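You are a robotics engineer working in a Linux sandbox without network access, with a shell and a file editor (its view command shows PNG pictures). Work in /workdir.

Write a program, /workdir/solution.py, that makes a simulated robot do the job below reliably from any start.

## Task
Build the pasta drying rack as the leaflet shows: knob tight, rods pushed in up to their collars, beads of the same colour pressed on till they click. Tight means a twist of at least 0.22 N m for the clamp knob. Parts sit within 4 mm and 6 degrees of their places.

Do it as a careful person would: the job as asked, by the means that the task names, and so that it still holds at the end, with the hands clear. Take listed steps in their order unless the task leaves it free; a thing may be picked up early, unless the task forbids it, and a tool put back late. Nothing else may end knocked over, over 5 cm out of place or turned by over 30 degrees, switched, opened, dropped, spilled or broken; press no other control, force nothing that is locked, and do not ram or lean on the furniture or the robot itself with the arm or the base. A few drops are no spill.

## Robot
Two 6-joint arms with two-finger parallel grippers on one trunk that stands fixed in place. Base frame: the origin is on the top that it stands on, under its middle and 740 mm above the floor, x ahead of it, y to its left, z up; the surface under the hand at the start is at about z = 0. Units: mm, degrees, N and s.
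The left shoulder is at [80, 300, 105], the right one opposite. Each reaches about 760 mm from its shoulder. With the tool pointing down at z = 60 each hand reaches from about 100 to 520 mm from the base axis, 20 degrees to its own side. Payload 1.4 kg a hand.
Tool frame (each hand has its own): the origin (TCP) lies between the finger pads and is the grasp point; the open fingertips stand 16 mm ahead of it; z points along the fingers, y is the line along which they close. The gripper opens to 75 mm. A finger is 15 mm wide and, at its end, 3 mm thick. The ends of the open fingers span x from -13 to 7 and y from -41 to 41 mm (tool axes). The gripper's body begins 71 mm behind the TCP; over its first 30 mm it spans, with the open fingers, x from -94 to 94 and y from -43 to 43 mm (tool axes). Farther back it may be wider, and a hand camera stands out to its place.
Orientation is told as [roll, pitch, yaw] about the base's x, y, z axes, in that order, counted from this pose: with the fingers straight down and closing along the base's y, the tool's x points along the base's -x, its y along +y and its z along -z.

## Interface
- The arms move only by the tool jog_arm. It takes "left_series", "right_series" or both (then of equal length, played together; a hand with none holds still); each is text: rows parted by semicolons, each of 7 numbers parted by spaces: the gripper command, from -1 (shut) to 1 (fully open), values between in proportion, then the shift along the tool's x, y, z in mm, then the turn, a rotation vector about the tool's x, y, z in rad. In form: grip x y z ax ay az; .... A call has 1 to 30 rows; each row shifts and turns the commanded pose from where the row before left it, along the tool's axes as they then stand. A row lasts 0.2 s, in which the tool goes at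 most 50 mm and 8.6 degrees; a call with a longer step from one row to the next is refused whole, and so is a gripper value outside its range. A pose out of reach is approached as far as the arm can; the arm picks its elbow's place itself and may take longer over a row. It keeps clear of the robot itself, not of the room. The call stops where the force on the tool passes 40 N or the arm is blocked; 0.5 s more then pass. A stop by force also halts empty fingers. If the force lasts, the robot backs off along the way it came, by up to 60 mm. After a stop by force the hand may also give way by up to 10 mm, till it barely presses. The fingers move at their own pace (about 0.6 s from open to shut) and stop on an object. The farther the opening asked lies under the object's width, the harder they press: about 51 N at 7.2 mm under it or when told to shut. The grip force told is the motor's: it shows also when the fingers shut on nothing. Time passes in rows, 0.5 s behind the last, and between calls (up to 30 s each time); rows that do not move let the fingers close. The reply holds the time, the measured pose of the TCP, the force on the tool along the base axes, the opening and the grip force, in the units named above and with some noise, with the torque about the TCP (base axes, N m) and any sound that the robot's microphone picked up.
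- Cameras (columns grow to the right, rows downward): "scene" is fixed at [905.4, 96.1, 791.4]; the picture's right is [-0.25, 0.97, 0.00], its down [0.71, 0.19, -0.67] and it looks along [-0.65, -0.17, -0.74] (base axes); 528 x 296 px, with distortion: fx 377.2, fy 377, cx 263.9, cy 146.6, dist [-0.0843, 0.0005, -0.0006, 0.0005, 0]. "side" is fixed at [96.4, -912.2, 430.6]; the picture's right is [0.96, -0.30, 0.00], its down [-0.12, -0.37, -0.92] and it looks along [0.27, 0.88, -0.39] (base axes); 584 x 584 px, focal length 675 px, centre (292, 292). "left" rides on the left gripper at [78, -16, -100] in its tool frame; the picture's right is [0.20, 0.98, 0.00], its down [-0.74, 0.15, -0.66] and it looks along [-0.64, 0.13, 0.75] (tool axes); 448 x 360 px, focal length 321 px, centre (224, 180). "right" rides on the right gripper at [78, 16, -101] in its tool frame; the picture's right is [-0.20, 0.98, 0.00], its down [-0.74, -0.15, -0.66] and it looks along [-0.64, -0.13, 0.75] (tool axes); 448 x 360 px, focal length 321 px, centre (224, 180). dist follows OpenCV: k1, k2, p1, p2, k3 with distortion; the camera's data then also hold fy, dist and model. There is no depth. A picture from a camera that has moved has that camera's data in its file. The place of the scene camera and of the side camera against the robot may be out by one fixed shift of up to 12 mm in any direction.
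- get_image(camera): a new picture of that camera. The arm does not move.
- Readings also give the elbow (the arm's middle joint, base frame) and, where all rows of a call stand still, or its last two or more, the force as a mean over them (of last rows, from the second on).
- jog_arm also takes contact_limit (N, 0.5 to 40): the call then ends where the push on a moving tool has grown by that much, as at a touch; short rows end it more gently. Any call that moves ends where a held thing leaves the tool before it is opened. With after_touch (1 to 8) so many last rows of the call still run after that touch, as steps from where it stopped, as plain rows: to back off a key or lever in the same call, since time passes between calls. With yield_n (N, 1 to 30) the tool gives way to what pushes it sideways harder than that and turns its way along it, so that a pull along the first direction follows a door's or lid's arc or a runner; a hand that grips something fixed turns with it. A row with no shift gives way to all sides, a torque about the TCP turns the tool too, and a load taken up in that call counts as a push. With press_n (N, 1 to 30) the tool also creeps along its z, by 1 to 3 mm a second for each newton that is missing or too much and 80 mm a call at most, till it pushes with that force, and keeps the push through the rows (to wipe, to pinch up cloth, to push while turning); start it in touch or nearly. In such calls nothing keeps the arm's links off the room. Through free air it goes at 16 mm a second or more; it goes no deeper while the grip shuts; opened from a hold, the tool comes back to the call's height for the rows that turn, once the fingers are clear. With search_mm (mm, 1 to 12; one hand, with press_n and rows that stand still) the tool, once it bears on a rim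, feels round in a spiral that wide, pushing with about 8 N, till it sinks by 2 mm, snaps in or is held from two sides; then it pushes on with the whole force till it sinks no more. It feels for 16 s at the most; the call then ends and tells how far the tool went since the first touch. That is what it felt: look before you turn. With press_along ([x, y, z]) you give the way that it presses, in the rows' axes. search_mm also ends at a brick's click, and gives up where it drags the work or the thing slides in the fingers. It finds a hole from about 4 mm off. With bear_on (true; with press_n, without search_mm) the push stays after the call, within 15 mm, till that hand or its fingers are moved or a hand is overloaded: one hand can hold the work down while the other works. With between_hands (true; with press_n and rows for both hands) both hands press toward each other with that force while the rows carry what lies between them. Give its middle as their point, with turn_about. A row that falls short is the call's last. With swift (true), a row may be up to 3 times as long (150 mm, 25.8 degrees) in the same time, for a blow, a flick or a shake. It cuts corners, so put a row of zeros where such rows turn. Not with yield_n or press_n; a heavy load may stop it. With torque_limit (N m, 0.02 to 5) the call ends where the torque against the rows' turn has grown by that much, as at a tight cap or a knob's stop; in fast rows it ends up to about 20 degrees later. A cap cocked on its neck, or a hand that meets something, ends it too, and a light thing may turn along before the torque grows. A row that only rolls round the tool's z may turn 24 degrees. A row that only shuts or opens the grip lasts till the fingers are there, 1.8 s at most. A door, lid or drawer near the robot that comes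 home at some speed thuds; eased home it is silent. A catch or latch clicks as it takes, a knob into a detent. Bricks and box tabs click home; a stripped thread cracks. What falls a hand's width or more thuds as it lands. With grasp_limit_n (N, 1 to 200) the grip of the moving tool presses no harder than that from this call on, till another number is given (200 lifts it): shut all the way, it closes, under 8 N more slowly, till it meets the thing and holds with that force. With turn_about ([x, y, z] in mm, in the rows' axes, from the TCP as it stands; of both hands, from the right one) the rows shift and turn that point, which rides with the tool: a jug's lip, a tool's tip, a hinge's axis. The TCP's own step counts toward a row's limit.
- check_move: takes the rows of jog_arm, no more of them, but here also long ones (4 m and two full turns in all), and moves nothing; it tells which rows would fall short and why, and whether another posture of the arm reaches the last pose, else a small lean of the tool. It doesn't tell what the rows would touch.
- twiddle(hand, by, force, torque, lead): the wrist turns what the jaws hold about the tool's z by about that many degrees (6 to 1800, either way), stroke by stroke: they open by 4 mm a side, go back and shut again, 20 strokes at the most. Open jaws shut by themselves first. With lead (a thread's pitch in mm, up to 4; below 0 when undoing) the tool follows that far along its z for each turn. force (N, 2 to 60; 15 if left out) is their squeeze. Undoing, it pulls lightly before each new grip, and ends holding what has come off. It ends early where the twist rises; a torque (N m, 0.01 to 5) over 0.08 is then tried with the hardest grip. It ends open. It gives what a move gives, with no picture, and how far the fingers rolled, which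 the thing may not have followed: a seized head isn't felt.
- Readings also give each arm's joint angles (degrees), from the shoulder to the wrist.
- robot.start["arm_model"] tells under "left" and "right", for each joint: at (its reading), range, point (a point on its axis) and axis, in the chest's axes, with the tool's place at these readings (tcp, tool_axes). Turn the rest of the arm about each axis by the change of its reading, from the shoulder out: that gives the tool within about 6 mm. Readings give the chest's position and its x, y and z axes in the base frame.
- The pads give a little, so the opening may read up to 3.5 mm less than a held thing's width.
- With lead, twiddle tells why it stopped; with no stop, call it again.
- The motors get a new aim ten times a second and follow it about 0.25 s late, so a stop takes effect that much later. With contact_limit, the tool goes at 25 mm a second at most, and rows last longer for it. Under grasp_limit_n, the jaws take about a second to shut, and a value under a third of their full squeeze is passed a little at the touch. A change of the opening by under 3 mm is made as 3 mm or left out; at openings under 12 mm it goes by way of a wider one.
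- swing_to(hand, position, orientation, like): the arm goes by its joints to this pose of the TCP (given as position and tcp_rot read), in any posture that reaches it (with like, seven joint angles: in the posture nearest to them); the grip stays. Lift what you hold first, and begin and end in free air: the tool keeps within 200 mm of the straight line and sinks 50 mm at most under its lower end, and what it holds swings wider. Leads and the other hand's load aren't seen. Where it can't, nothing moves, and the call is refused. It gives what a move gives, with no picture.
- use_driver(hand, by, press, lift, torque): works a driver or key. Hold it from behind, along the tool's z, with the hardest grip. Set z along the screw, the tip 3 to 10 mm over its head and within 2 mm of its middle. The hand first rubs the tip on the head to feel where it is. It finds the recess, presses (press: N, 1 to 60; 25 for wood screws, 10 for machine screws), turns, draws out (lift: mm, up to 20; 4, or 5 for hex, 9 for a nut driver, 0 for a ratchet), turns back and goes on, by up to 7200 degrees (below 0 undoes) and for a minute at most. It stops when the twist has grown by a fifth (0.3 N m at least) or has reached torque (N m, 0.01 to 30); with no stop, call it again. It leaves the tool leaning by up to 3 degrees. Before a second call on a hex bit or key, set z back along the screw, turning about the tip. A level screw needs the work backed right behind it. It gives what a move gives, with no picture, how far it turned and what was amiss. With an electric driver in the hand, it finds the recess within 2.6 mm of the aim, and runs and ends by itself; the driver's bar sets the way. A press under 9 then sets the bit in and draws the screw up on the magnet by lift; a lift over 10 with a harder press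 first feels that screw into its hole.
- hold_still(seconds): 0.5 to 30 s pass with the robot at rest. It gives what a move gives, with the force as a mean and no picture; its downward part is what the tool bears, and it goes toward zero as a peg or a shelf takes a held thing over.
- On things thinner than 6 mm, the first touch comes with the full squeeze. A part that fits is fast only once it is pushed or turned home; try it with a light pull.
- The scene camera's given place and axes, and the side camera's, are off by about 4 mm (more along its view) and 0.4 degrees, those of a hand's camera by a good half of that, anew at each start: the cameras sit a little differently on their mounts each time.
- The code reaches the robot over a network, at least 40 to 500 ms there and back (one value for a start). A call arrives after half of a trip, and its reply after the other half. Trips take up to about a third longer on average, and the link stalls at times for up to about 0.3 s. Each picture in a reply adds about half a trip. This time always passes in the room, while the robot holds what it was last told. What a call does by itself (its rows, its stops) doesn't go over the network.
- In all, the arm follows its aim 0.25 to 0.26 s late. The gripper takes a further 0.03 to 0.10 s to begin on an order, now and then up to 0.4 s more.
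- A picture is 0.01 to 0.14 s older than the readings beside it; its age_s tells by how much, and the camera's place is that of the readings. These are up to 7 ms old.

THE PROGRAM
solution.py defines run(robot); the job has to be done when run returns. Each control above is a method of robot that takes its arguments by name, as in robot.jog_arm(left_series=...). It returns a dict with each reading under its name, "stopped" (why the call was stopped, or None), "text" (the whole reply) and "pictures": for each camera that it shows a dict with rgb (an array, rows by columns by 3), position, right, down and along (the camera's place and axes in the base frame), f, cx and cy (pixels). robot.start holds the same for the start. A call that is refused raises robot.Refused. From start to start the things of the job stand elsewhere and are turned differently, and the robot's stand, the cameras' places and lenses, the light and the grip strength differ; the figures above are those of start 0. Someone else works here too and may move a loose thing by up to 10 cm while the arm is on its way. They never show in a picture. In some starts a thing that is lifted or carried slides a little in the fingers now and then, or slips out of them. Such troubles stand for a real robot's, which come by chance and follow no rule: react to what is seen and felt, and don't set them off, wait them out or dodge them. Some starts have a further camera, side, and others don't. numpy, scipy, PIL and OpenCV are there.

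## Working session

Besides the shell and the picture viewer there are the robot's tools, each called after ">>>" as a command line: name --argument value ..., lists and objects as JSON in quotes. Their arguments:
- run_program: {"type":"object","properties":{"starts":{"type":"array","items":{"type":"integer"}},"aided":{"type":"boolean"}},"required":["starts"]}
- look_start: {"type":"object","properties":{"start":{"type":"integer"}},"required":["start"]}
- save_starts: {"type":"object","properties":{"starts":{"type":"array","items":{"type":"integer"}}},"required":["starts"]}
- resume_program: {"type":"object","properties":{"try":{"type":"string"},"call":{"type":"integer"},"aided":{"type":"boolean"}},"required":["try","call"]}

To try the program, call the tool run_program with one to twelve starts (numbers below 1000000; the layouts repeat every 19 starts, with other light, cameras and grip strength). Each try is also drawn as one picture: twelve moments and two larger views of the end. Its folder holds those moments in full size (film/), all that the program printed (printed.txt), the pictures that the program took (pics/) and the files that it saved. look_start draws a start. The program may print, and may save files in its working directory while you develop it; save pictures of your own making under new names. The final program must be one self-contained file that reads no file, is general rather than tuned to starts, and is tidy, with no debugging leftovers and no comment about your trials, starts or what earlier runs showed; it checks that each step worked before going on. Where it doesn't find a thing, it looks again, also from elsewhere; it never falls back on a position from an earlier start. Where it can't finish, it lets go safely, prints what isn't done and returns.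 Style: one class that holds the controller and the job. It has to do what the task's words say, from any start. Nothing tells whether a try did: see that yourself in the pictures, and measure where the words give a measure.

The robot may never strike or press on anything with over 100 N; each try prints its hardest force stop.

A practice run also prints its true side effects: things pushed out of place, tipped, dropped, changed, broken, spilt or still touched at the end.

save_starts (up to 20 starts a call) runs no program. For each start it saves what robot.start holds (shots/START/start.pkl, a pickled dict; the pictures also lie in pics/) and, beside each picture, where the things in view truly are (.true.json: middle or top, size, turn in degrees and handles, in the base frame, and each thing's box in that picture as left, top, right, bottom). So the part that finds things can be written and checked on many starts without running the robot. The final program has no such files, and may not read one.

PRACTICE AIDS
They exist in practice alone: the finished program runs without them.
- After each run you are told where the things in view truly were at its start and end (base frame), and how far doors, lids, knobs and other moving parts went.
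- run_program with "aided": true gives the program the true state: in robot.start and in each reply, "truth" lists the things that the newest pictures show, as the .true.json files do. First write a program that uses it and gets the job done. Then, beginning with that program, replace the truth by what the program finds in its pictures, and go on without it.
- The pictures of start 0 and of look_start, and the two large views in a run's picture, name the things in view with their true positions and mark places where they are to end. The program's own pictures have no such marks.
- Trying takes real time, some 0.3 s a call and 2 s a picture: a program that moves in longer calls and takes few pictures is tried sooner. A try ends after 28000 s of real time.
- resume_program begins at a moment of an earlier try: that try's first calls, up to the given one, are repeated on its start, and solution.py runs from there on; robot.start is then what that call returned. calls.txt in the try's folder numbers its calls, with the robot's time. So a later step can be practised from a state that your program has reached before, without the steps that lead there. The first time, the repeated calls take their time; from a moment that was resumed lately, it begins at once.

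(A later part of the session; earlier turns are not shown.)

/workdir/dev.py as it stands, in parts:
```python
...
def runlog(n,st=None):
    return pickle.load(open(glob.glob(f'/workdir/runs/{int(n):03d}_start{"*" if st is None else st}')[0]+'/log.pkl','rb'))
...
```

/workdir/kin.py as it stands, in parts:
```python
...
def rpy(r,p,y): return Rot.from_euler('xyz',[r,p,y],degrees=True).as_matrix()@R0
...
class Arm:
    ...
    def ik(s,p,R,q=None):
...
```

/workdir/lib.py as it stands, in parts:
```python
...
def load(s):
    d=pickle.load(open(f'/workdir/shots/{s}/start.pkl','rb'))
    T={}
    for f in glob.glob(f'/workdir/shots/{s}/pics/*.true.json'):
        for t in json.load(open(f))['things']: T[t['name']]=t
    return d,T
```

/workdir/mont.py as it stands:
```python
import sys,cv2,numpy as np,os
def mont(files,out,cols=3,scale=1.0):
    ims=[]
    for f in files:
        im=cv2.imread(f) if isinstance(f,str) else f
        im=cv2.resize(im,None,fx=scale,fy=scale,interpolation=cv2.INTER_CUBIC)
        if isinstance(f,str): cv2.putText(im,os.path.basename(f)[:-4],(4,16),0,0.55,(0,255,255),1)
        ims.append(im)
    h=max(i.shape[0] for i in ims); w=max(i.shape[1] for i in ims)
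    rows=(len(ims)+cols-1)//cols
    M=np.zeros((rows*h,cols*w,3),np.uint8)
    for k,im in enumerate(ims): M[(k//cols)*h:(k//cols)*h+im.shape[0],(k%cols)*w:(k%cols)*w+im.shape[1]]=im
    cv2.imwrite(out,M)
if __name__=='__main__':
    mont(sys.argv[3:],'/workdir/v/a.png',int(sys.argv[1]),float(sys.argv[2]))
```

```bash
cd /workdir && cat kin.py && cat ex_head.py && cat dev.py && cat lib.py && cat t5.py
```

```text
import numpy as np
from scipy.spatial.transform import Rotation as Rot
R0=np.diag([-1.,1,-1])
def rpy(r,p,y): return Rot.from_euler('xyz',[r,p,y],degrees=True).as_matrix()@R0
def to_rpy(R): return Rot.from_matrix(R@R0).as_euler('xyz',degrees=True)
def rotv(v):
    v=np.asarray(v,float); a=np.sqrt(v@v)
    if a<1e-12: return np.eye(3)
    k=v/a; K=np.array([[0,-k[2],k[1]],[k[2],0,-k[0]],[-k[1],k[0],0]])
    return np.eye(3)+np.sin(a)*K+(1-np.cos(a))*K@K
def logv(R): return Rot.from_matrix(R).as_rotvec()
class Arm:
    def __init__(s,m,chest):
        u=[0,1,3,4,5,6]
        s.q0=np.array(m['at'])[u]; s.rng=np.array(m['range'])[u]
        s.pt=np.array(m['point'])[u]+chest; s.ax=np.array(m['axis'])[u]; s.ax/=np.linalg.norm(s.ax,axis=1)[:,None]
        s.tcp=np.array(m['tcp'])+chest; s.R=Rot.from_matrix(np.array(m['tool_axes']).T).as_matrix()
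    def fk(s,q,jac=False):
        R=np.eye(3); t=np.zeros(3); P=[];A=[]
        for i in range(6):
            P.append(R@s.pt[i]+t); A.append(R@s.ax[i])
            Q=rotv(s.ax[i]*np.radians(q[i]-s.q0[i]))
            t=t+R@(s.pt[i]-Q@s.pt[i]); R=R@Q
        p=R@s.tcp+t; Rt=R@s.R
        if jac:
            P=np.array(P);A=np.array(A)
            return p,Rt,np.vstack([np.cross(A,p-P).T,A.T]),P
        return p,Rt
    def ik(s,p,R,q=None):
        q=np.array(s.q0 if q is None else q,float)
        for it in range(60):
            pp,RR,J,_=s.fk(q,True)
            e=np.r_[p-pp,200*logv(R@RR.T)]
            if e@e<1e-3: return q
            J=J.copy(); J[3:]*=200
            d=np.degrees(np.linalg.solve(J.T@J+25*np.eye(6),J.T@e))
            q=q+d*min(1,20/np.abs(d).max())
        return None
    def margin(s,q):
        return -99 if q is None else min((q-s.rng[:,0]).min(),(s.rng[:,1]-q).min())
import pickle, time
class C:
    def __init__(s,robot):
        s.r=robot; s.last=robot.start; s.grip={'left':1,'right':1}; s.log=[]; s.truth={}
        am=robot.start.get('arm_model')
        s.arm={h:Arm(am[h],np.array([0,0,105.])) for h in s.grip} if am else None
        s.see(robot.start)
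        s.cam={}
        for h in s.grip:
            p,R=s.pose(h); c=robot.start['pictures'][h]
            s.cam[h]=(R.T@(c['position']-p),R.T@np.array([c['right'],c['down'],c['along']]).T)
        s.shots=[]
    def see(s,r):
        tr=r.get('truth') or []
        if isinstance(tr,dict): tr=tr['things']
        for t in tr: s.truth[t['name']]=t
    def pose(s,h): return np.array(s.last[h+'_position']),rpy(*s.last[h+'_tcp_rot'])
    def q(s,h): return np.array(s.last[h+'_joint angles'])[[0,1,3,4,5,6]]
    def go(s,h,p,R,step=30,quiet=False,**kw):
        p0,R0_=s.pose(h); p=np.array(p,float)
        rv=logv(R0_.T@R)
        n=int(max(1,np.ceil(np.linalg.norm(p-p0)/step),np.ceil(np.linalg.norm(rv)/0.12)))
        rows=[];Rc=R0_;q=s.q(h)
        for i in range(n):
            d=Rc.T@(p-p0)/n
            rows.append(' '.join('%.5f'%v for v in [s.grip[h],*d,*(rv/n)]))
            Rc=Rc@rotv(rv/n)
            q=s.arm[h].ik(p0+(p-p0)*(i+1)/n,Rc,q)
            if s.arm[h].margin(q)<0.5:
                print('UNREACHABLE',h,p,to_rpy(R),i,n,q); return False
        s.last=s.r.jog_arm(**{h+'_series':';'.join(rows)},**kw); s.log.append(s.last)
        q,Q=s.pose(h)
        if not quiet: print(h,'cmd',p.round(1),'err',np.round(q-p,1),np.round(np.degrees(logv(Q@R.T)),1),s.last['stopped'],s.last[h+'_force'])
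        return True
    def setgrip(s,h,g,**kw):
        s.grip[h]=g; s.last=s.r.jog_arm(**{h+'_series':'%f 0 0 0 0 0 0'%g},**kw); s.log.append(s.last)
    def pic(s,c,tag=''):
        r=s.r.get_image(camera=c); s.see(r)
        s.shots.append(dict(cam=c,tag=tag,pic=r['pictures'][c],read={k:v for k,v in s.last.items() if k not in('pictures','truth','arm_model','text')},truth=dict(s.truth)))
        return r
    def view(s,h,pt,R,dist,px=(224,110),tag='',quiet=True):
        cp,cR=s.cam[h]; v=np.array([(px[0]-224)/321.4,(px[1]-180)/321.4,1]); v/=np.linalg.norm(v)
        p=np.array(pt)-R@(cp+cR@v*dist)
        if s.go(h,p,R,quiet=quiet): s.pic(h,tag); return True
    def T(s,n): return np.array(s.truth[n]['centre'])
    def dump(s): pickle.dump(dict(log=s.log,shots=s.shots,start=s.r.start),open('log.pkl','wb'))
    def handpts(s,h):
        P=[]
        for z,x0,x1,y in((16,-13,7,41),(-5,-35,7,48),(-25,-60,9,58),(-48,-94,12,70),(-60,-94,12,70),(-80,-94,15,45),(-110,-75,-14,30),(-140,-130,-14,32),(-190,-130,-14,32)):
            for x in np.linspace(x0,x1,int((x1-x0)/14)+2):
                for yy in np.linspace(-y,y,int(y/7)+2): P.append((x,yy,z))
        for x in (0,30,60,78,94):
            for z in (-88,-116):
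                for y in (-28,0,28): P.append((x,y,z))
        return np.array(P,float)
    def clear(s,h,p,R):
        P=s.handpts(h)@R.T+p; m=P[:,2].min()
        for n,t in s.truth.items():
            c=np.array(t['centre']); Q=(P-c)@rotv([0,0,np.radians(t['yaw'])])
            if 'leaflet' in n:
                d=(c[0]-96+0.42*P[:,2]-P[:,0])*0.9; d=np.maximum(d,np.maximum(np.abs(P[:,1]-c[1])-210,P[:,2]-265)); m=min(m,d.min()); continue
            sz=np.array(t['size'])/2
            if 'drying rod' in n: sz=sz[[0,2,1]]
            m=min(m,np.linalg.norm(np.maximum(np.abs(Q)-sz,0),axis=1).min())
        o='left' if h=='right' else 'right'; po,Ro=s.pose(o); O=s.handpts(o)[::3]@Ro.T+po
        return min(m,np.linalg.norm(P[::3,None]-O[None],axis=2).min()-20)
    def pathok(s,h,p,R,m=25):
        p0,R0_=s.pose(h); rv=logv(R0_.T@R); q=s.q(h); n=int(max(np.linalg.norm(p-p0)/25,np.linalg.norm(rv)/.12))+1
        c0=s.clear(h,p0,R0_)
        for i in range(n):
            pp=p0+(p-p0)*(i+1)/n; RR=R0_@rotv(rv*(i+1)/n)
            q=s.arm[h].ik(pp,RR,q)
            if s.arm[h].margin(q)<2 or s.clear(h,pp,RR)<(min(m,c0-2) if i<n-1 else m): return False
        return True
    def viewpose(s,h,pt,R,dist,px=(224,110)):
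        cp,cR=s.cam[h]; v=np.array([(px[0]-224)/321.4,(px[1]-180)/321.4,1]); v/=np.linalg.norm(v)
        return np.array(pt)-R@(cp+cR@v*dist)
import sys,pickle,glob,json
for _f in sorted(glob.glob('/workdir/src/[a-c]_*.py')): exec(compile(open(_f).read(),_f,'exec'))
from mont import mont
def runlog(n,st=None):
    return pickle.load(open(glob.glob(f'/workdir/runs/{int(n):03d}_start{"*" if st is None else st}')[0]+'/log.pkl','rb'))
def mkview(pic):
    R=Rotation.from_matrix(np.array([pic['right'],pic['down'],pic['along']]).T).as_matrix()
    v=SimpleNamespace(T=pose(pic['position'],R),f=pic['f'],centre=np.array([pic['cx']-.5,pic['cy']-.5]),rgb=pic['rgb'])
    return prepare(v)
def tpose(t,z=None,dy=0):
    c=t['centre']; return flat(c[0],c[1],c[2] if z is None else z,t['yaw']+dy)
def draw(view,items,scale=2,crop=None,gamma=0.7,flip=True):
    im=(255*(view.rgb[:,:,::-1]/255.)**gamma).astype(np.uint8)
    im=cv2.resize(im,None,fx=scale,fy=scale,interpolation=cv2.INTER_CUBIC)
    for it in items:
        if isinstance(it[0],np.ndarray): px,col=it
        else:
            sh,T,col=it
            P,M,_=visible_edges(sh,apply(inv(T),view.T[:3,3])); P=apply(T,P)
            P=P[~hidden(view.T[:3,3],P,[(sh,T,-0.3)])]; px=project(view,P)
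        for u in px:
            if np.abs(u).max()<2000: cv2.circle(im,tuple(((u+.5)*scale*16-8).astype(int)),14,col,-1,cv2.LINE_AA,4)
    if crop is not None:
        x,y,w,h=[int(c*scale) for c in crop]; x=int(np.clip(x-w//2,0,im.shape[1]-w)); y=int(np.clip(y-h//2,0,im.shape[0]-h)); im=im[y:y+h,x:x+w]
    return np.ascontiguousarray(im[::-1,::-1] if flip else im)
import pickle,json,cv2,numpy as np,glob
def load(s):
    d=pickle.load(open(f'/workdir/shots/{s}/start.pkl','rb'))
    T={}
    for f in glob.glob(f'/workdir/shots/{s}/pics/*.true.json'):
        for t in json.load(open(f))['things']: T[t['name']]=t
    return d,T
from dev import *
from kin import Arm
np.set_printoptions(linewidth=200,suppress=True,precision=2)
data=pickle.load(open('cal5b.pkl','rb'))
def grav(A,q):
    p,R,J,P=A.fk(q,True); ax=J[3:].T
    ms=[(1.4,(P[1]+P[2])/2,1),(1.0,(P[2]+P[3])/2,2),(0.45,P[4],3),(0.4,P[5],4),(0.7,P[5]+R[:,2]*50,5)]
    return np.array([sum(ax[j]@np.cross(c-P[j],[0,0,-9.81e-3*m]) for m,c,k in ms if k>=j) for j in range(6)])
for st,(rows,T0,am) in data.items():
  arms={h:Arm(am[h],np.array([0,0,105.])) for h in am if h in('left','right')}
  for r in rows:
    r['g']=grav(arms[r['h']],r['q']); r['fk']=inv(pose(*arms[r['h']].fk(r['q'])))
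  for model in(['off','cam'],['off','cam','sag'],['off','cam','sag','gain'],['off','cam','sag','gain','back'],['off','cam','sag','gain','back','gs']):
    sig={'off':[3]*6,'cam':[3,3,3,.4,.4,.4],'sag':[1]*6,'gain':[.03]*6,'back':[.3]*6,'gs':[.3]*6}
    n=6*len(model); sg=np.r_[np.concatenate([sig[m] for m in model]*2),[.4,.4,.4]*3]
    def cam(x,r):
        p=dict(zip(model,x[(0 if r['h']=='left' else n):][:n].reshape(-1,6))); z=np.zeros(6)
        dq=p['off']+p.get('sag',z)*r['g']+p.get('gain',z)*(r['q']-arms[r['h']].q0)+p.get('back',z)*np.tanh(r['dq'])+p.get('gs',z)*np.tanh(r['g']*20)
        return nudge(pose(*arms[r['h']].fk(r['q']+dq))@r['fk']@r['th']@r['mount'],np.r_[p['cam'][:3],np.radians(p['cam'][3:])])
    def pix(C,x,r):
        out=[]
        for k,P,N,U in r['obs']:
            o=x[2*n+3*k:]; L=apply(inv(C)@T0[k]@flat(o[0],o[1],0,o[2]),P[::2]); out.append(((L[:,:2]/L[:,2:]*321.4+(223.5,179.5)-U[::2])*N[::2]).sum(1))
        return np.concatenate(out)
    x=np.zeros(len(sg))
    f=lambda x: np.concatenate([pix(cam(x,r),x,r)*.3 for r in rows]+[x/sg])
    x=least_squares(f,x,x_scale=sg,max_nfev=8).x; x=least_squares(f,x,x_scale=sg,loss='soft_l1',f_scale=.3,max_nfev=8).x
    E=[];px=[];p2=[]
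    for r in rows:
        C=cam(x,r); px.append(np.median(np.abs(pix(C,x,r))))
        d=least_squares(lambda d:np.r_[pix(nudge(C,d),x,r),d[:3]/2,d[3:]/.01],np.zeros(6),loss='soft_l1',f_scale=.5).x
        p2.append(np.median(np.abs(pix(nudge(C,d),x,r))))
        o=offset(C@inv(r['mount']),nudge(C,d)@inv(r['mount'])); E.append(np.r_[o[:3],np.degrees(o[3:])])
    print(st,model,'px %.2f free %.2f'%(np.mean(px),np.mean(p2)),'rms',np.sqrt(np.mean(np.square(E),0)))
    if len(model) in(3,6):
        for h in(0,1): print('     ',*[m+str(x[h*n+6*k:][:6]*(100 if m=='gain' else 1)) for k,m in enumerate(model)])
```

```bash
cd /workdir && rm -f ba.pkl; ls runs runs/*| head -80; cat t3.py; cat sh.py; cat mont.py; python3 -c "
import pickle
d=pickle.load(open('shots/0/start.pkl','rb'))
print(d.keys()); print(d['arm_model']); print({k:v for k,v in d['pictures']['scene'].items() if k!='rgb'})
"
```

```text
runs:
002_start3
003_start0
004_start7
005_start11
005_start5
005_start7
006_start12

runs/002_start3:
pics

runs/003_start0:
calls.txt
film
film.png
log.pkl
pics
printed.txt
solution.py

runs/004_start7:
calls.txt
film
film.png
log.pkl
pics
printed.txt
solution.py

runs/005_start11:
calls.txt
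film
film.png
log.pkl
pics
printed.txt
solution.py

runs/005_start5:
calls.txt
film
film.png
log.pkl
pics
printed.txt
solution.py

runs/005_start7:
calls.txt
film
film.png
log.pkl
pics
printed.txt
solution.py

runs/006_start12:
calls.txt
film
film.png
log.pkl
pics
printed.txt
solution.py
steps.pkl
from dev import *
def hand_shape(gap):
    sh=new_shape()
    for s in(1,-1):
        add_solid(sh,[(x,s*(gap/2+y),z) for x,y,z in((-5,0,16),(5,0,16),(-5,3,16),(5,3,16),(8,0,-50),(8,30,-50),(-50,0,-50),(-50,30,-50),(-94,0,-48),(-94,28,-48),(-94,0,-60),(-94,28,-60),(8,0,-60),(8,30,-60))])
    add_solid(sh,grid([-94,10],[-45,45],[-85,-60]))
    return sh
HS=hand_shape(75)
def tool(s):
    h=s['cam']; r=s['read']; return pose(r[h+'_position'],Rotation.from_euler('xyz',r[h+'_tcp_rot'],degrees=True).as_matrix()@TOOL_DOWN)
def merge(items):
    out=new_shape()
    for sh,T in items:
        R=T[:3,:3]; E=sh.edges.copy(); E[:,:3]=apply(T,E[:,:3])
        for k in(3,6,9,12): E[:,k:k+3]=E[:,k:k+3]@R.T
        out.edges=np.vstack([out.edges,E])
        S=sh.rounds.copy(); S[:,:3]=apply(T,S[:,:3]); S[:,3:6]=S[:,3:6]@R.T; out.rounds=np.vstack([out.rounds,S])
        for so in sh.solids: add_solid(out,apply(T,so.corners))
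    return out
base=new_shape(); add_box(base,'wood',(-95,-75,0),(95,75,30),False); add_outline(base,'wood',rectangle(13,9,30),Z,False)
tray=new_shape(); add_box(tray,'tray',(-120,-120,0),(120,120,16),False)
rh=new_shape(); add_box(rh,'tray',(-100,-140,0),(100,140,8),False)
if __name__=='__main__':
  ims=[];out={}
  for st in(5,7,11):
    S=runlog(5,st)['shots']; res=[]
    for i,s in enumerate(S):
        v=mkview(s['pic']); t=s['truth']; T0=v.T.copy(); th=tool(s)
        sc=merge([(base,tpose(t['pasta rack base'],0,90)),(tray,tpose(t['pasta rack parts holder'],0,90)),(rh,tpose(t['rod holder'],0,90))])
        bl=[(HS,th,1.5)]
        e=outline(v,sc,np.eye(4),bl)
        R=slide_search(v,e,42,(-4,-2,0,2,4))
        T=v.T@pose(R=R.T)@inv(v.T)
        f=None
        for k in range(2):
            f=fit_edges(v,sc,T,T,np.diag([50.**2]*3+[.1**2]*3),bl,10); T=f.T
        C=inv(f.T)@v.T; d=offset(th,inv(f.T)@th)
        res.append(dict(i=i,C=C,match=f.match,n=f.count))
        if st==11: print(i,s['cam'],'%.2f %d'%(f.match,f.count),d[:3].round(1),np.degrees(d[3:]).round(1),np.round(s['read'][s['cam']+'_joint angles']).astype(int))
        if st==11 and i%4==0: ims.append(draw(v,[(f.edges.pixels[f.support>.2],(255,0,0)),(f.edges.pixels[f.support<=.2],(0,0,255))],1))
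    out[st]=res
  pickle.dump(out,open('cal5.pkl','wb')); mont(ims,'v/a.png',4)
import sys,pickle,cv2,numpy as np
from mont import mont
def shots(run): 
    import glob
    return pickle.load(open(glob.glob(f'/workdir/runs/{int(run):03d}_*')[0]+'/log.pkl','rb'))
if __name__=='__main__':
    S=shots(sys.argv[1])['shots']; cols=int(sys.argv[2]); sc=float(sys.argv[3]); flip=sys.argv[4]=='f'
    idx=[]
    for a in sys.argv[5:]:
        if ':' in a: lo,hi=a.split(':'); idx+=list(range(int(lo),min(int(hi),len(S))))
        else: idx.append(int(a))
    ims=[]
    for i in idx:
        im=S[i]['pic']['rgb'][:,:,::-1]
        if flip and S[i]['cam'] in('left','right'): im=im[::-1,::-1]
        im=cv2.resize(np.ascontiguousarray(im),None,fx=sc,fy=sc,interpolation=cv2.INTER_CUBIC)
        cv2.putText(im,'%d %s %s'%(i,S[i]['cam'],S[i]['tag']),(4,16),0,0.55,(0,255,255),1); ims.append(im)
    mont(ims,'/workdir/v/a.png',cols); print(len(S))
import sys,cv2,numpy as np,os
def mont(files,out,cols=3,scale=1.0):
    ims=[]
    for f in files:
        im=cv2.imread(f) if isinstance(f,str) else f
        im=cv2.resize(im,None,fx=scale,fy=scale,interpolation=cv2.INTER_CUBIC)
        if isinstance(f,str): cv2.putText(im,os.path.basename(f)[:-4],(4,16),0,0.55,(0,255,255),1)
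        ims.append(im)
    h=max(i.shape[0] for i in ims); w=max(i.shape[1] for i in ims)
    rows=(len(ims)+cols-1)//cols
    M=np.zeros((rows*h,cols*w,3),np.uint8)
    for k,im in enumerate(ims): M[(k//cols)*h:(k//cols)*h+im.shape[0],(k%cols)*w:(k%cols)*w+im.shape[1]]=im
    cv2.imwrite(out,M)
if __name__=='__main__':
    mont(sys.argv[3:],'/workdir/v/a.png',int(sys.argv[1]),float(sys.argv[2]))
dict_keys(['stopped', 'text', 'time', 'left_position', 'left_tcp_rot', 'left_force', 'left_moment', 'left_finger_gap', 'left_finger_force', 'left_joint angles', 'left_elbow', 'right_position', 'right_tcp_rot', 'right_force', 'right_moment', 'right_finger_gap', 'right_finger_force', 'right_joint angles', 'right_elbow', 'chest position', 'chest axes', 'pictures', 'arm_model'])
{'left': {'at': [0.44, 4.11, 0.0, 101.71, 74.35, 89.78, 0.48], 'range': [[-148.0, 173.0], [-88.0, 118.0], [0.0, 0.0], [2.0, 175.0], [-88.0, 88.0], [2.0, 178.0], [-118.0, 118.0]], 'point': [[60.0, 300.0, -40.9], [80.0, 299.8, 0.0], [80.0, 299.8, 0.0], [98.9, 299.7, 263.4], [351.0, 297.8, 254.3], [390.3, 297.5, 180.2], [350.7, 297.7, 145.0]], 'axis': [[0.0, 0.0, -1.0], [0.0076, 1.0, 0.0], [0.0, 0.0, 0.0], [0.0076, 1.0, 0.0], [0.0076, 1.0, 0.0], [1.0, -0.0076, -0.0028], [0.0028, 0.0039, 1.0]], 'slides': [False, False, False, False, False, False, False], 'tcp': [306.3, 297.1, 14.2], 'tool_axes': [[-1.0, -0.0008, 0.0028], [-0.0008, 1.0, -0.0038], [-0.0028, -0.0039, -1.0]]}, 'right': {'at': [0.38, 25.95, 0.0, 73.61, 81.68, 89.72, 0.39], 'range': [[-148.0, 173.0], [-88.0, 118.0], [0.0, 0.0], [2.0, 175.0], [-88.0, 88.0], [2.0, 178.0], [-118.0, 118.0]], 'point': [[60.0, -300.0, -40.9], [80.0, -299.8, 0.0], [80.0, -299.8, 0.0], [195.5, -299.1, 237.4], [447.1, -297.4, 255.9], [485.0, -297.2, 181.1], [444.7, -297.3, 146.7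]], 'axis': [[0.0, 0.0, 1.0], [-0.0066, 1.0, 0.0], [0.0, 0.0, 0.0], [-0.0066, 1.0, 0.0], [-0.0066, 1.0, 0.0], [-0.9997, -0.0066, 0.0215], [-0.0216, 0.0047, -0.9998]], 'slides': [False, False, False, False, False, False, False], 'tcp': [397.9, -296.7, 16.6], 'tool_axes': [[-0.9998, 0.0001, 0.0216], [0.0002, 1.0, 0.0047], [-0.0216, 0.0047, -0.9998]]}}
{'position': array([905.4,  96.1, 791.4]), 'right': array([-0.2523,  0.9676,  0.    ]), 'down': array([ 0.7143,  0.1863, -0.6746]), 'along': array([-0.6527, -0.1702, -0.7382]), 'f': 377.2, 'cx': 263.9, 'cy': 146.6, 'fy': 377.0, 'dist': array([-0.0843,  0.0005, -0.0006,  0.0005,  0.    ]), 'model': 'radial', 'age_s': 0.082}
```

View /workdir/start0/pics/000_scene.png

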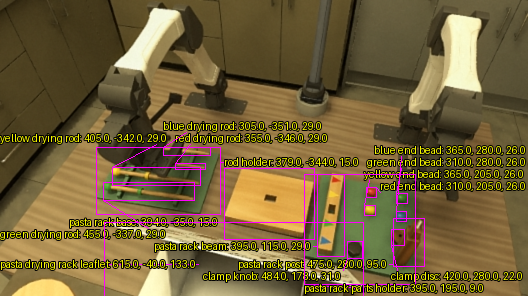

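View /workdir/start0/pics/000_side.png

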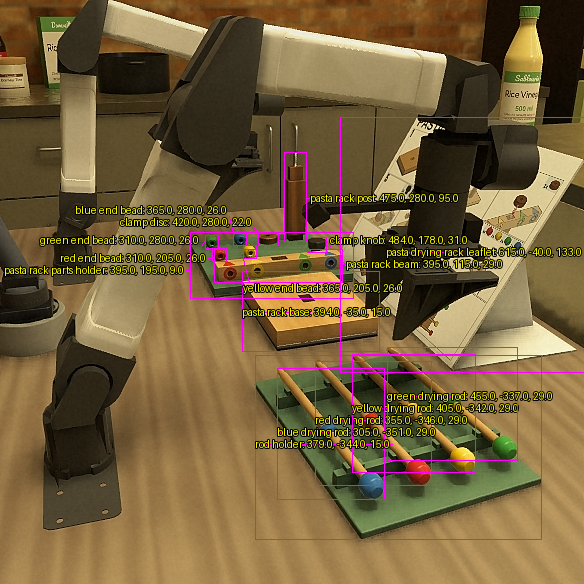

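```bash
cd /workdir && python3 -c "
from lib import *
from mont import mont
ims=[]
for s in range(19):
    d,T=load(s); p=d['pictures']['scene']; im=np.ascontiguousarray(p['rgb'][:,:,::-1]); im=cv2.resize(im,(400,int(400*im.shape[0]/im.shape[1])))
    cv2.putText(im,str(s),(4,16),0,0.6,(0,255,255),2); ims.append(im[:230])
    L=T.get('pasta drying rack leaflet'); print(s,p['rgb'].shape,p['position'],L and (L['centre'],L['yaw'],L['size']),T['pasta rack base']['centre'][:2],T['pasta rack base']['yaw'])
mont(ims,'v/a.png',4)
print(T['pasta rack post'],T['red end bead'])
"
```

```text
0 (296, 528, 3) [905.4  96.1 791.4] ([615.0, -40.0, 133.0], -90.0, [420.0, 193.0, 265.0]) [394.0, -35.0] 1.0
1 (296, 528, 3) [  84.5  -54.8 1040. ] ([615.0, -90.0, 133.0], -90.0, [420.0, 193.0, 265.0]) [310.0, -75.0] -105.0
2 (296, 528, 3) [-206.1 -711.8  680.5] ([561.0, -96.0, 133.0], -90.0, [420.0, 193.0, 265.0]) [220.0, -96.0] -91.0
3 (296, 528, 3) [-254.7 -474.5  784.7] ([465.0, 10.0, 133.0], -90.0, [420.0, 193.0, 265.0]) [222.0, 3.0] -91.0
4 (296, 528, 3) [696.5 110.7 875.3] ([515.0, -40.0, 133.0], -90.0, [420.0, 193.0, 265.0]) [232.0, -33.0] -86.0
5 (296, 528, 3) [933.8  41.4 684.4] ([565.0, -40.0, 133.0], -90.0, [420.0, 193.0, 265.0]) [312.0, -37.0] -83.0
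6 (296, 528, 3) [-109.9 -428.3  906.6] ([617.0, -1.0, 133.0], -91.0, [420.0, 193.0, 265.0]) [387.0, -1.0] -93.0
7 (296, 528, 3) [-145.7 -513.1  828.9] ([615.0, 10.0, 133.0], -90.0, [420.0, 193.0, 265.0]) [365.0, 19.0] -96.0
8 (296, 528, 3) [ 892.4 -251.3  810.8] ([615.0, -90.0, 133.0], -90.0, [420.0, 193.0, 265.0]) [304.0, -96.0] -88.0
9 (296, 528, 3) [ 878.3 -513.2  654.8] ([565.0, -40.0, 133.0], -90.0, [420.0, 193.0, 265.0]) [246.0, -32.0] 97.0
10 (296, 528, 3) [ -71.4 -168.4  984.9] ([565.0, 10.0, 133.0], -90.0, [420.0, 193.0, 265.0]) [278.0, 11.0] -81.0
11 (296, 528, 3) [-271.2  709.4  935.3] ([615.0, -90.0, 133.0], -90.0, [420.0, 193.0, 265.0]) [370.0, -91.0] -85.0
12 (296, 528, 3) [ 966.6 -275.8  672.6] ([615.0, -40.0, 133.0], -90.0, [420.0, 193.0, 265.0]) [348.0, -32.0] -86.0
13 (296, 528, 3) [-219.1 -545.2  867.1] ([565.0, -90.0, 133.0], -90.0, [420.0, 193.0, 265.0]) [305.0, -79.0] -90.0
14 (296, 528, 3) [911.1  44.8 805.6] ([615.0, -90.0, 133.0], -90.0, [420.0, 193.0, 265.0]) [371.0, -100.0] -96.0
15 (296, 528, 3) [ 975.6 -143.2  705.8] ([615.0, -40.0, 133.0], -90.0, [420.0, 193.0, 265.0]) [273.0, -34.0] 104.0
16 (296, 528, 3) [-197.2  325.6  889.5] ([515.0, -90.0, 133.0], -90.0, [420.0, 193.0, 265.0]) [222.0, -88.0] -86.0
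17 (296, 528, 3) [-327.6  730.  1019.3] ([515.0, 10.0, 133.0], -90.0, [420.0, 193.0, 265.0]) [284.0, 12.0] -87.0
18 (296, 528, 3) [ 936.2 -535.6  612.6] ([615.0, -90.0, 133.0], -90.0, [420.0, 193.0, 265.0]) [284.0, -92.0] 76.0
{'name': 'pasta rack post', 'centre': [454.0, 239.0, 95.0], 'size': [26.0, 36.0, 181.0], 'yaw': -87.0, 'tilt': 0, 'foot_top_z': [4.0, 185.0], 'box': [187, 139, 253, 358]} {'name': 'red end bead', 'centre': [294.0, 155.0, 26.0], 'size': [20.0, 20.0, 22.0], 'yaw': 163.0, 'tilt': 90, 'foot_top_z': [16.0, 36.0]}
```

View /workdir/v/a.png

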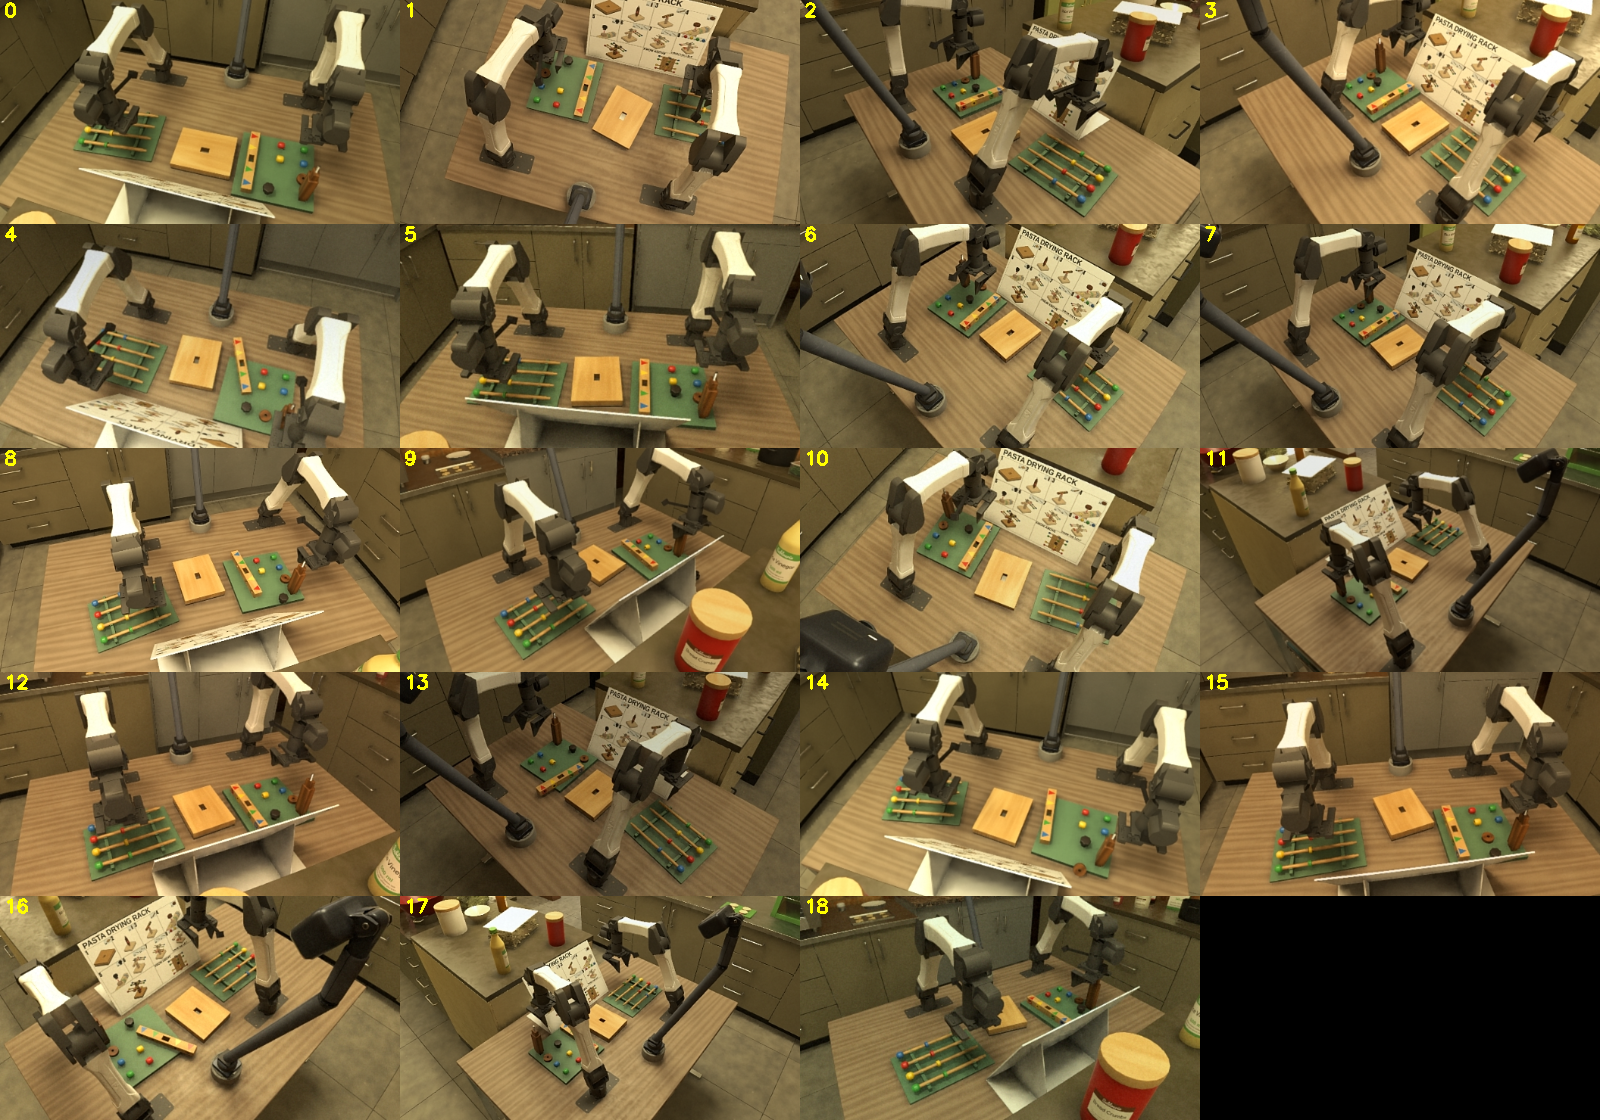

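```bash
cd /workdir && cat ex3.py; python3 -c "
import pickle,numpy as np
from kin import *
np.set_printoptions(linewidth=200,suppress=True,precision=2)
L=pickle.load(open('runs/006_start12/log.pkl','rb'))
S=pickle.load(open('runs/006_start12/steps.pkl','rb'))
print(type(S),len(S),S[0])
print(L['log'][5]['text'])
"; sed -n 1,12p runs/006_start12/calls.txt | cut -c1-200
```

```text
def run(robot):
    c=C(robot)
    park={'left':([230,330,250],rpy(0,-30,0)),'right':([230,-330,250],rpy(0,-30,0))}
    for h in park:
        p,R=c.pose(h); c.go(h,p+[-50,0,35],rpy(0,-8,0),quiet=True); c.go(h,*park[h],quiet=True)
    h='left'; c.go(h,[300,0,200],rpy(0,-35,-30),quiet=True)
    out=[]
    def step(d,extra=0,**kw):
        p,R=c.pose(h); v=R.T@np.array(d,float)
        c.last=robot.jog_arm(left_series=';'.join(['1 %f %f %f 0 0 0'%tuple(v)]+['1 0 0 0 0 0 0']*extra),**kw)
        out.append((d,c.last['time'],c.last['left_position'],c.last['left_tcp_rot'],c.last['left_joint angles'],c.last['left_force'],c.last['stopped']))
    step((0,0,0)); step((0,0,0),5)
    for ax in range(3):
        e=np.eye(3)[ax]
        for sg,n in((1,8),(-1,12),(1,4)):
            for i in range(n): step(tuple(e*sg))
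    pickle.dump(out,open('steps.pkl','wb'))
    c.go(h,[330,90,170],rpy(0,-25,0),quiet=True)
    for g in(1,.5,0,-.5,-1): c.setgrip(h,g); c.pic(h,'g%s'%g)
    c.go('right',[380,-170,170],rpy(0,-25,0),quiet=True)
    for g in(1,.5,0,-.5,-1,1): c.setgrip('right',g); c.pic('right','g%s'%g)
    c.setgrip(h,1)
    for pl,Rl in(([330,90,170],rpy(0,-25,0)),([300,60,170],rpy(0,-25,-90)),([300,60,170],rpy(0,-60,-45))):
        c.go(h,pl,Rl,quiet=True)
        p,R=c.pose(h)
        for yaw,pit,d in((80,-35,260),(60,-25,260)):
            Rr=rpy(0,pit,yaw); pr=c.viewpose('right',p-R[:,2]*30,Rr,d,(224,140))
            if c.go('right',pr,Rr,quiet=True): c.pic('right','hand')
    c.dump()
<class 'list'> 74 ((0, 0, 0), 9.7, [299.8, 2.5, 202.4], [-0.4, -34.9, -29.3], [54.8, 4.9, 0.0, 85.4, 57.3, 103.9, 21.4], [-1.1, 1.5, -1.7], None)
time: 70.3
left_position: [330.1, 87.6, 174.0]
left_tcp_rot: [-0.8, -25.9, -0.4]
left_force: [-0.5, -0.4, 0.5]
left_moment: [0.04, 0.05, -0.03]
left_finger_gap: 74.9
left_finger_force: 0.0
left_joint angles: [41.5, 4.8, 0.0, 88.9, 65.6, 106.1, 38.0]
left_elbow: [90.9, 272.1, 368.0]
right_position: [228.5, -330.6, 249.9]
right_tcp_rot: [-0.2, -30.0, 0.2]
right_force: [1.2, 0.4, 0.4]
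right_moment: [-0.01, 0.02, -0.01]
right_finger_gap: 74.9
right_finger_force: 0.1
right_joint angles: [-13.7, -30.5, 0.0, 98.4, 82.7, 83.3, -12.1]
right_elbow: [-50.9, -273.2, 332.8]
left joints allow a turn about the tool's z of: [160.0, -80.0]
chest position: [0.0, -0.1, 104.9]
chest axes: [[1.0, 0.0, 0.0], [0.0, 1.0, 0.0], [0.0, 0.0, 1.0]]
1 1.2 s jog_arm
2 2.7 s jog_arm
3 3.9 s jog_arm
4 5.8 s jog_arm
5 8.9 s jog_arm
6 9.7 s jog_arm
7 11.5 s jog_arm
8 12.3 s jog_arm
9 13.1 s jog_arm
10 13.9 s jog_arm
11 14.7 s jog_arm
12 15.5 s jog_arm
```

```bash
cd /workdir && python3 -c "
import pickle,numpy as np,matplotlib
" 2>&1 | tail -1; python3 -c "
import pickle,numpy as np,cv2
from kin import *
np.set_printoptions(linewidth=200,suppress=True,precision=2)
L=pickle.load(open('runs/006_start12/log.pkl','rb'))
S=pickle.load(open('runs/006_start12/steps.pkl','rb'))
A=Arm(L['start']['arm_model']['left'],np.array([0,0,105.]))
p=np.array([300,0,200.]);R=rpy(0,-35,-30);q=None;C=[];M=[]
for d,t,pm,rm,j,f,st in S:
    p=p+d; q=A.ik(p,R,q); C.append(q); M.append(A.ik(np.array(pm),rpy(*rm),q))
C=np.array(C);M=np.array(M)
im=np.full((6*130,1000,3),255,np.uint8)
for j in range(6):
    for D,col in((C,(0,0,255)),(M,(255,0,0))):
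        y=130*j+65-(D[:,j]-C[0,j])*25
        cv2.polylines(im,[np.c_[20+np.arange(len(y))*13,y].astype(np.int32)],False,col,1,cv2.LINE_AA)
    cv2.putText(im,'J%d 25px/deg'%(j+1),(5,130*j+15),0,.5,(0,0,0))
cv2.imwrite('v/a.png',im)
"
```

```text
ModuleNotFoundError: No module named 'matplotlib'
```

View /workdir/v/a.png

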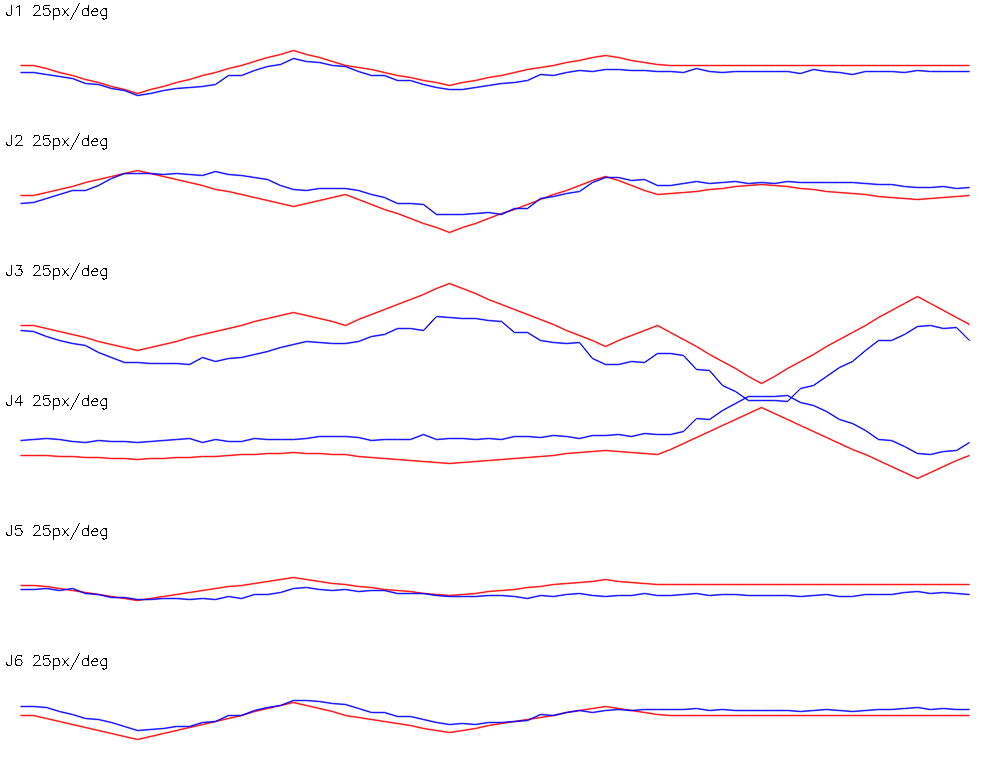

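```bash
cd /workdir && sed -e "s/for model in(\[.*\]):/for model in(['off','cam','sag','back'],):/" -e "s/if len(model) in(3,6)/if 1/" -e "s/'sag':\[1\]\*6/'sag':[.2,.2,.2,.3,.5,.5]/" t5.py > t5b.py && timeout 500 python3 t5b.py; python3 - <<'E'
import sys; sys.path.insert(0,'/workdir')
from dev import *
S=runlog(6)['shots']; S4=runlog(4)['shots']; S3=runlog(3)['shots']
ims=[]
g=lambda im,ga=.55:(255*(im[::-1,::-1,::-1]/255.)**ga).astype(np.uint8)
for i in (0,2,4,7): ims.append(g(S[i]['pic']['rgb']))
for i in (8,9,10,11): ims.append(g(S4[i]['pic']['rgb'],.7))
mont(ims,'/workdir/v/a.png',4)
E
```

```text
5 ['off', 'cam', 'sag', 'back'] px 0.51 free 0.22 rms [1.79 1.22 1.34 0.51 0.71 0.32]
      off[-0.51 -0.03 -0.72 -0.12 -2.24 -0.24] cam[-1.4  -1.98 -2.21  0.01 -0.03  0.  ] sag[-0.    0.05  0.14  0.22  0.31 -0.  ] back[-0.14 -0.08 -0.06 -0.02 -0.06 -0.06]
      off[ 0.13  0.18 -0.81  0.86  2.54  1.29] cam[ 0.61  1.01  3.25 -0.17 -0.21 -0.2 ] sag[0.   0.02 0.17 0.08 0.15 0.  ] back[-0.18  0.01 -0.01 -0.03 -0.05 -0.03]
7 ['off', 'cam', 'sag', 'back'] px 0.44 free 0.16 rms [0.51 0.83 0.89 0.3  0.23 0.16]
      off[ 0.57 -0.29 -1.4  -1.28  1.34  0.84] cam[-0.71 -0.06 -1.13 -0.16  0.09  0.07] sag[ 0.    0.06  0.27 -0.21  0.31  0.  ] back[-0.15 -0.01 -0.01  0.01 -0.04 -0.01]
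      off[ 0.06 -0.53 -5.51 -0.68 -0.03  0.35] cam[ 0.07 -2.58 -5.53 -0.32 -0.3  -0.14] sag[-0.    0.15  0.84  0.32 -0.7   0.  ] back[-0.12  0.04  0.07  0.1   0.01 -0.06]
11 ['off', 'cam', 'sag', 'back'] px 0.59 free 0.20 rms [1.28 0.77 3.31 0.31 0.47 0.25]
      off[ 0.35  0.3  -0.48  4.41  1.58 -0.72] cam[-0.12 -3.6  -3.99 -0.42 -0.07 -0.05] sag[-0.    0.02  0.12  0.05  0.77 -0.  ] back[-0.09 -0.04 -0.02 -0.02  0.07  0.02]
      off[-0.14 -0.29  1.23  3.6  -0.21 -0.5 ] cam[ 0.52 -3.76 -3.63 -0.1  -0.04 -0.47] sag[-0.    0.06 -0.06  0.34 -0.04  0.  ] back[-0.08  0.02  0.02  0.04 -0.03 -0.01]Traceback (most recent call last):
  File "<stdin>", line 3, in <module>
TypeError: list indices must be integers or slices, not str
```

View /workdir/v/a.png

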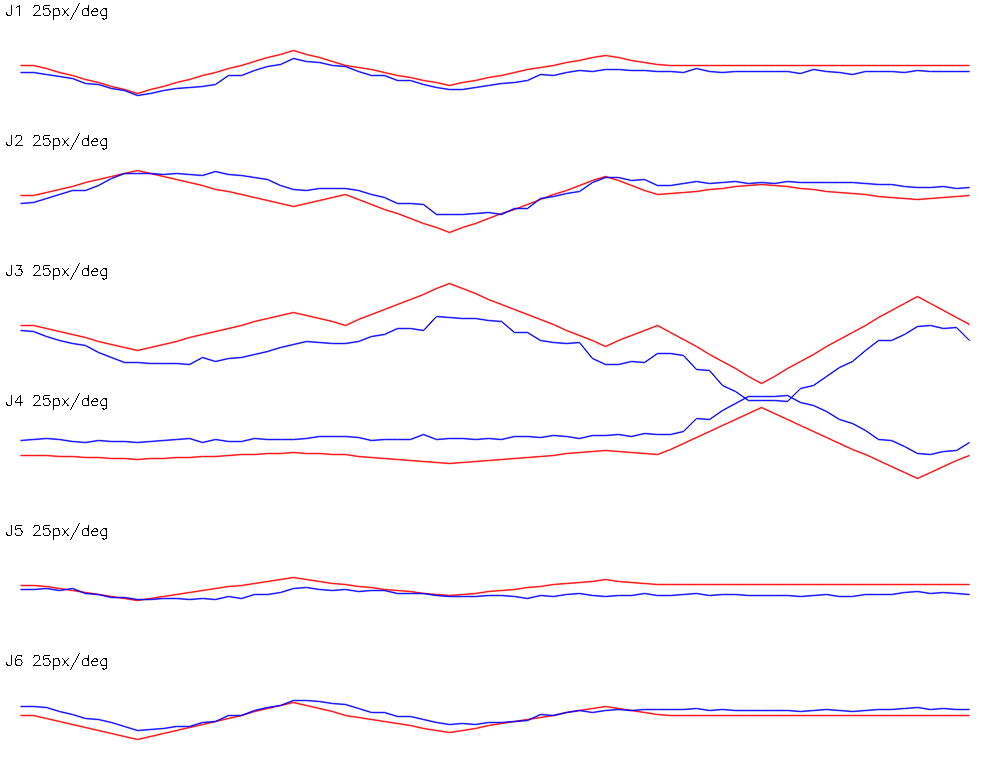

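```bash
cd /workdir && python3 - <<'E'
import sys; sys.path.insert(0,'/workdir')
from dev import *
S=runlog(6)['shots']; S4=runlog(4); S4=S4['shots'] if isinstance(S4,dict) else S4
ims=[]
g=lambda im,ga=.55:(255*(im[::-1,::-1,::-1]/255.)**ga).astype(np.uint8)
for i in (0,2,4,7): ims.append(g(S[i]['pic']['rgb']))
for i in (8,9,10,11): ims.append(g(S4[i]['pic']['rgb'],.7))
mont(ims,'/workdir/v/a.png',4)
E
```

```text
(no output)
```

View /workdir/v/a.png

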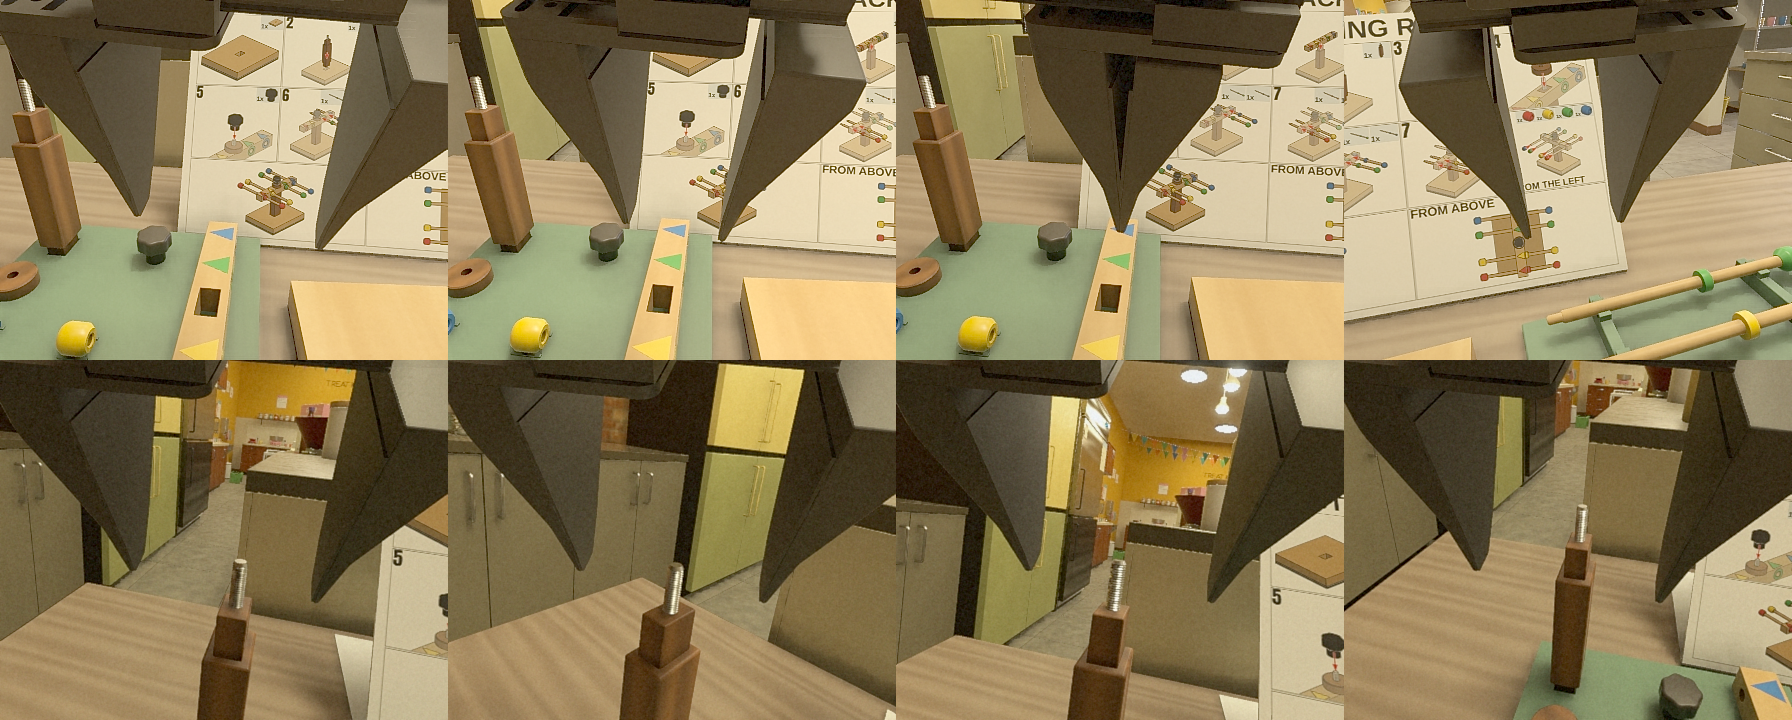

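```bash
cd /workdir && python3 - <<'E'
import sys; sys.path.insert(0,'/workdir')
from dev import *
S=runlog(6)['shots']
ims=[]
g=lambda im,ga=.45:(255*(im[::-1,::-1,::-1]/255.)**ga).astype(np.uint8)
for i in (1,4): ims.append(cv2.resize(g(S[i]['pic']['rgb'])[60:270,70:370],None,fx=2.6,fy=2.6,interpolation=cv2.INTER_CUBIC))
for i in (11,14): ims.append(cv2.resize(g(S[i]['pic']['rgb'])[60:360,20:448],None,fx=1.82,fy=1.82,interpolation=cv2.INTER_CUBIC))
mont(ims,'/workdir/v/a.png',2)
E
```

```text
(no output)
```

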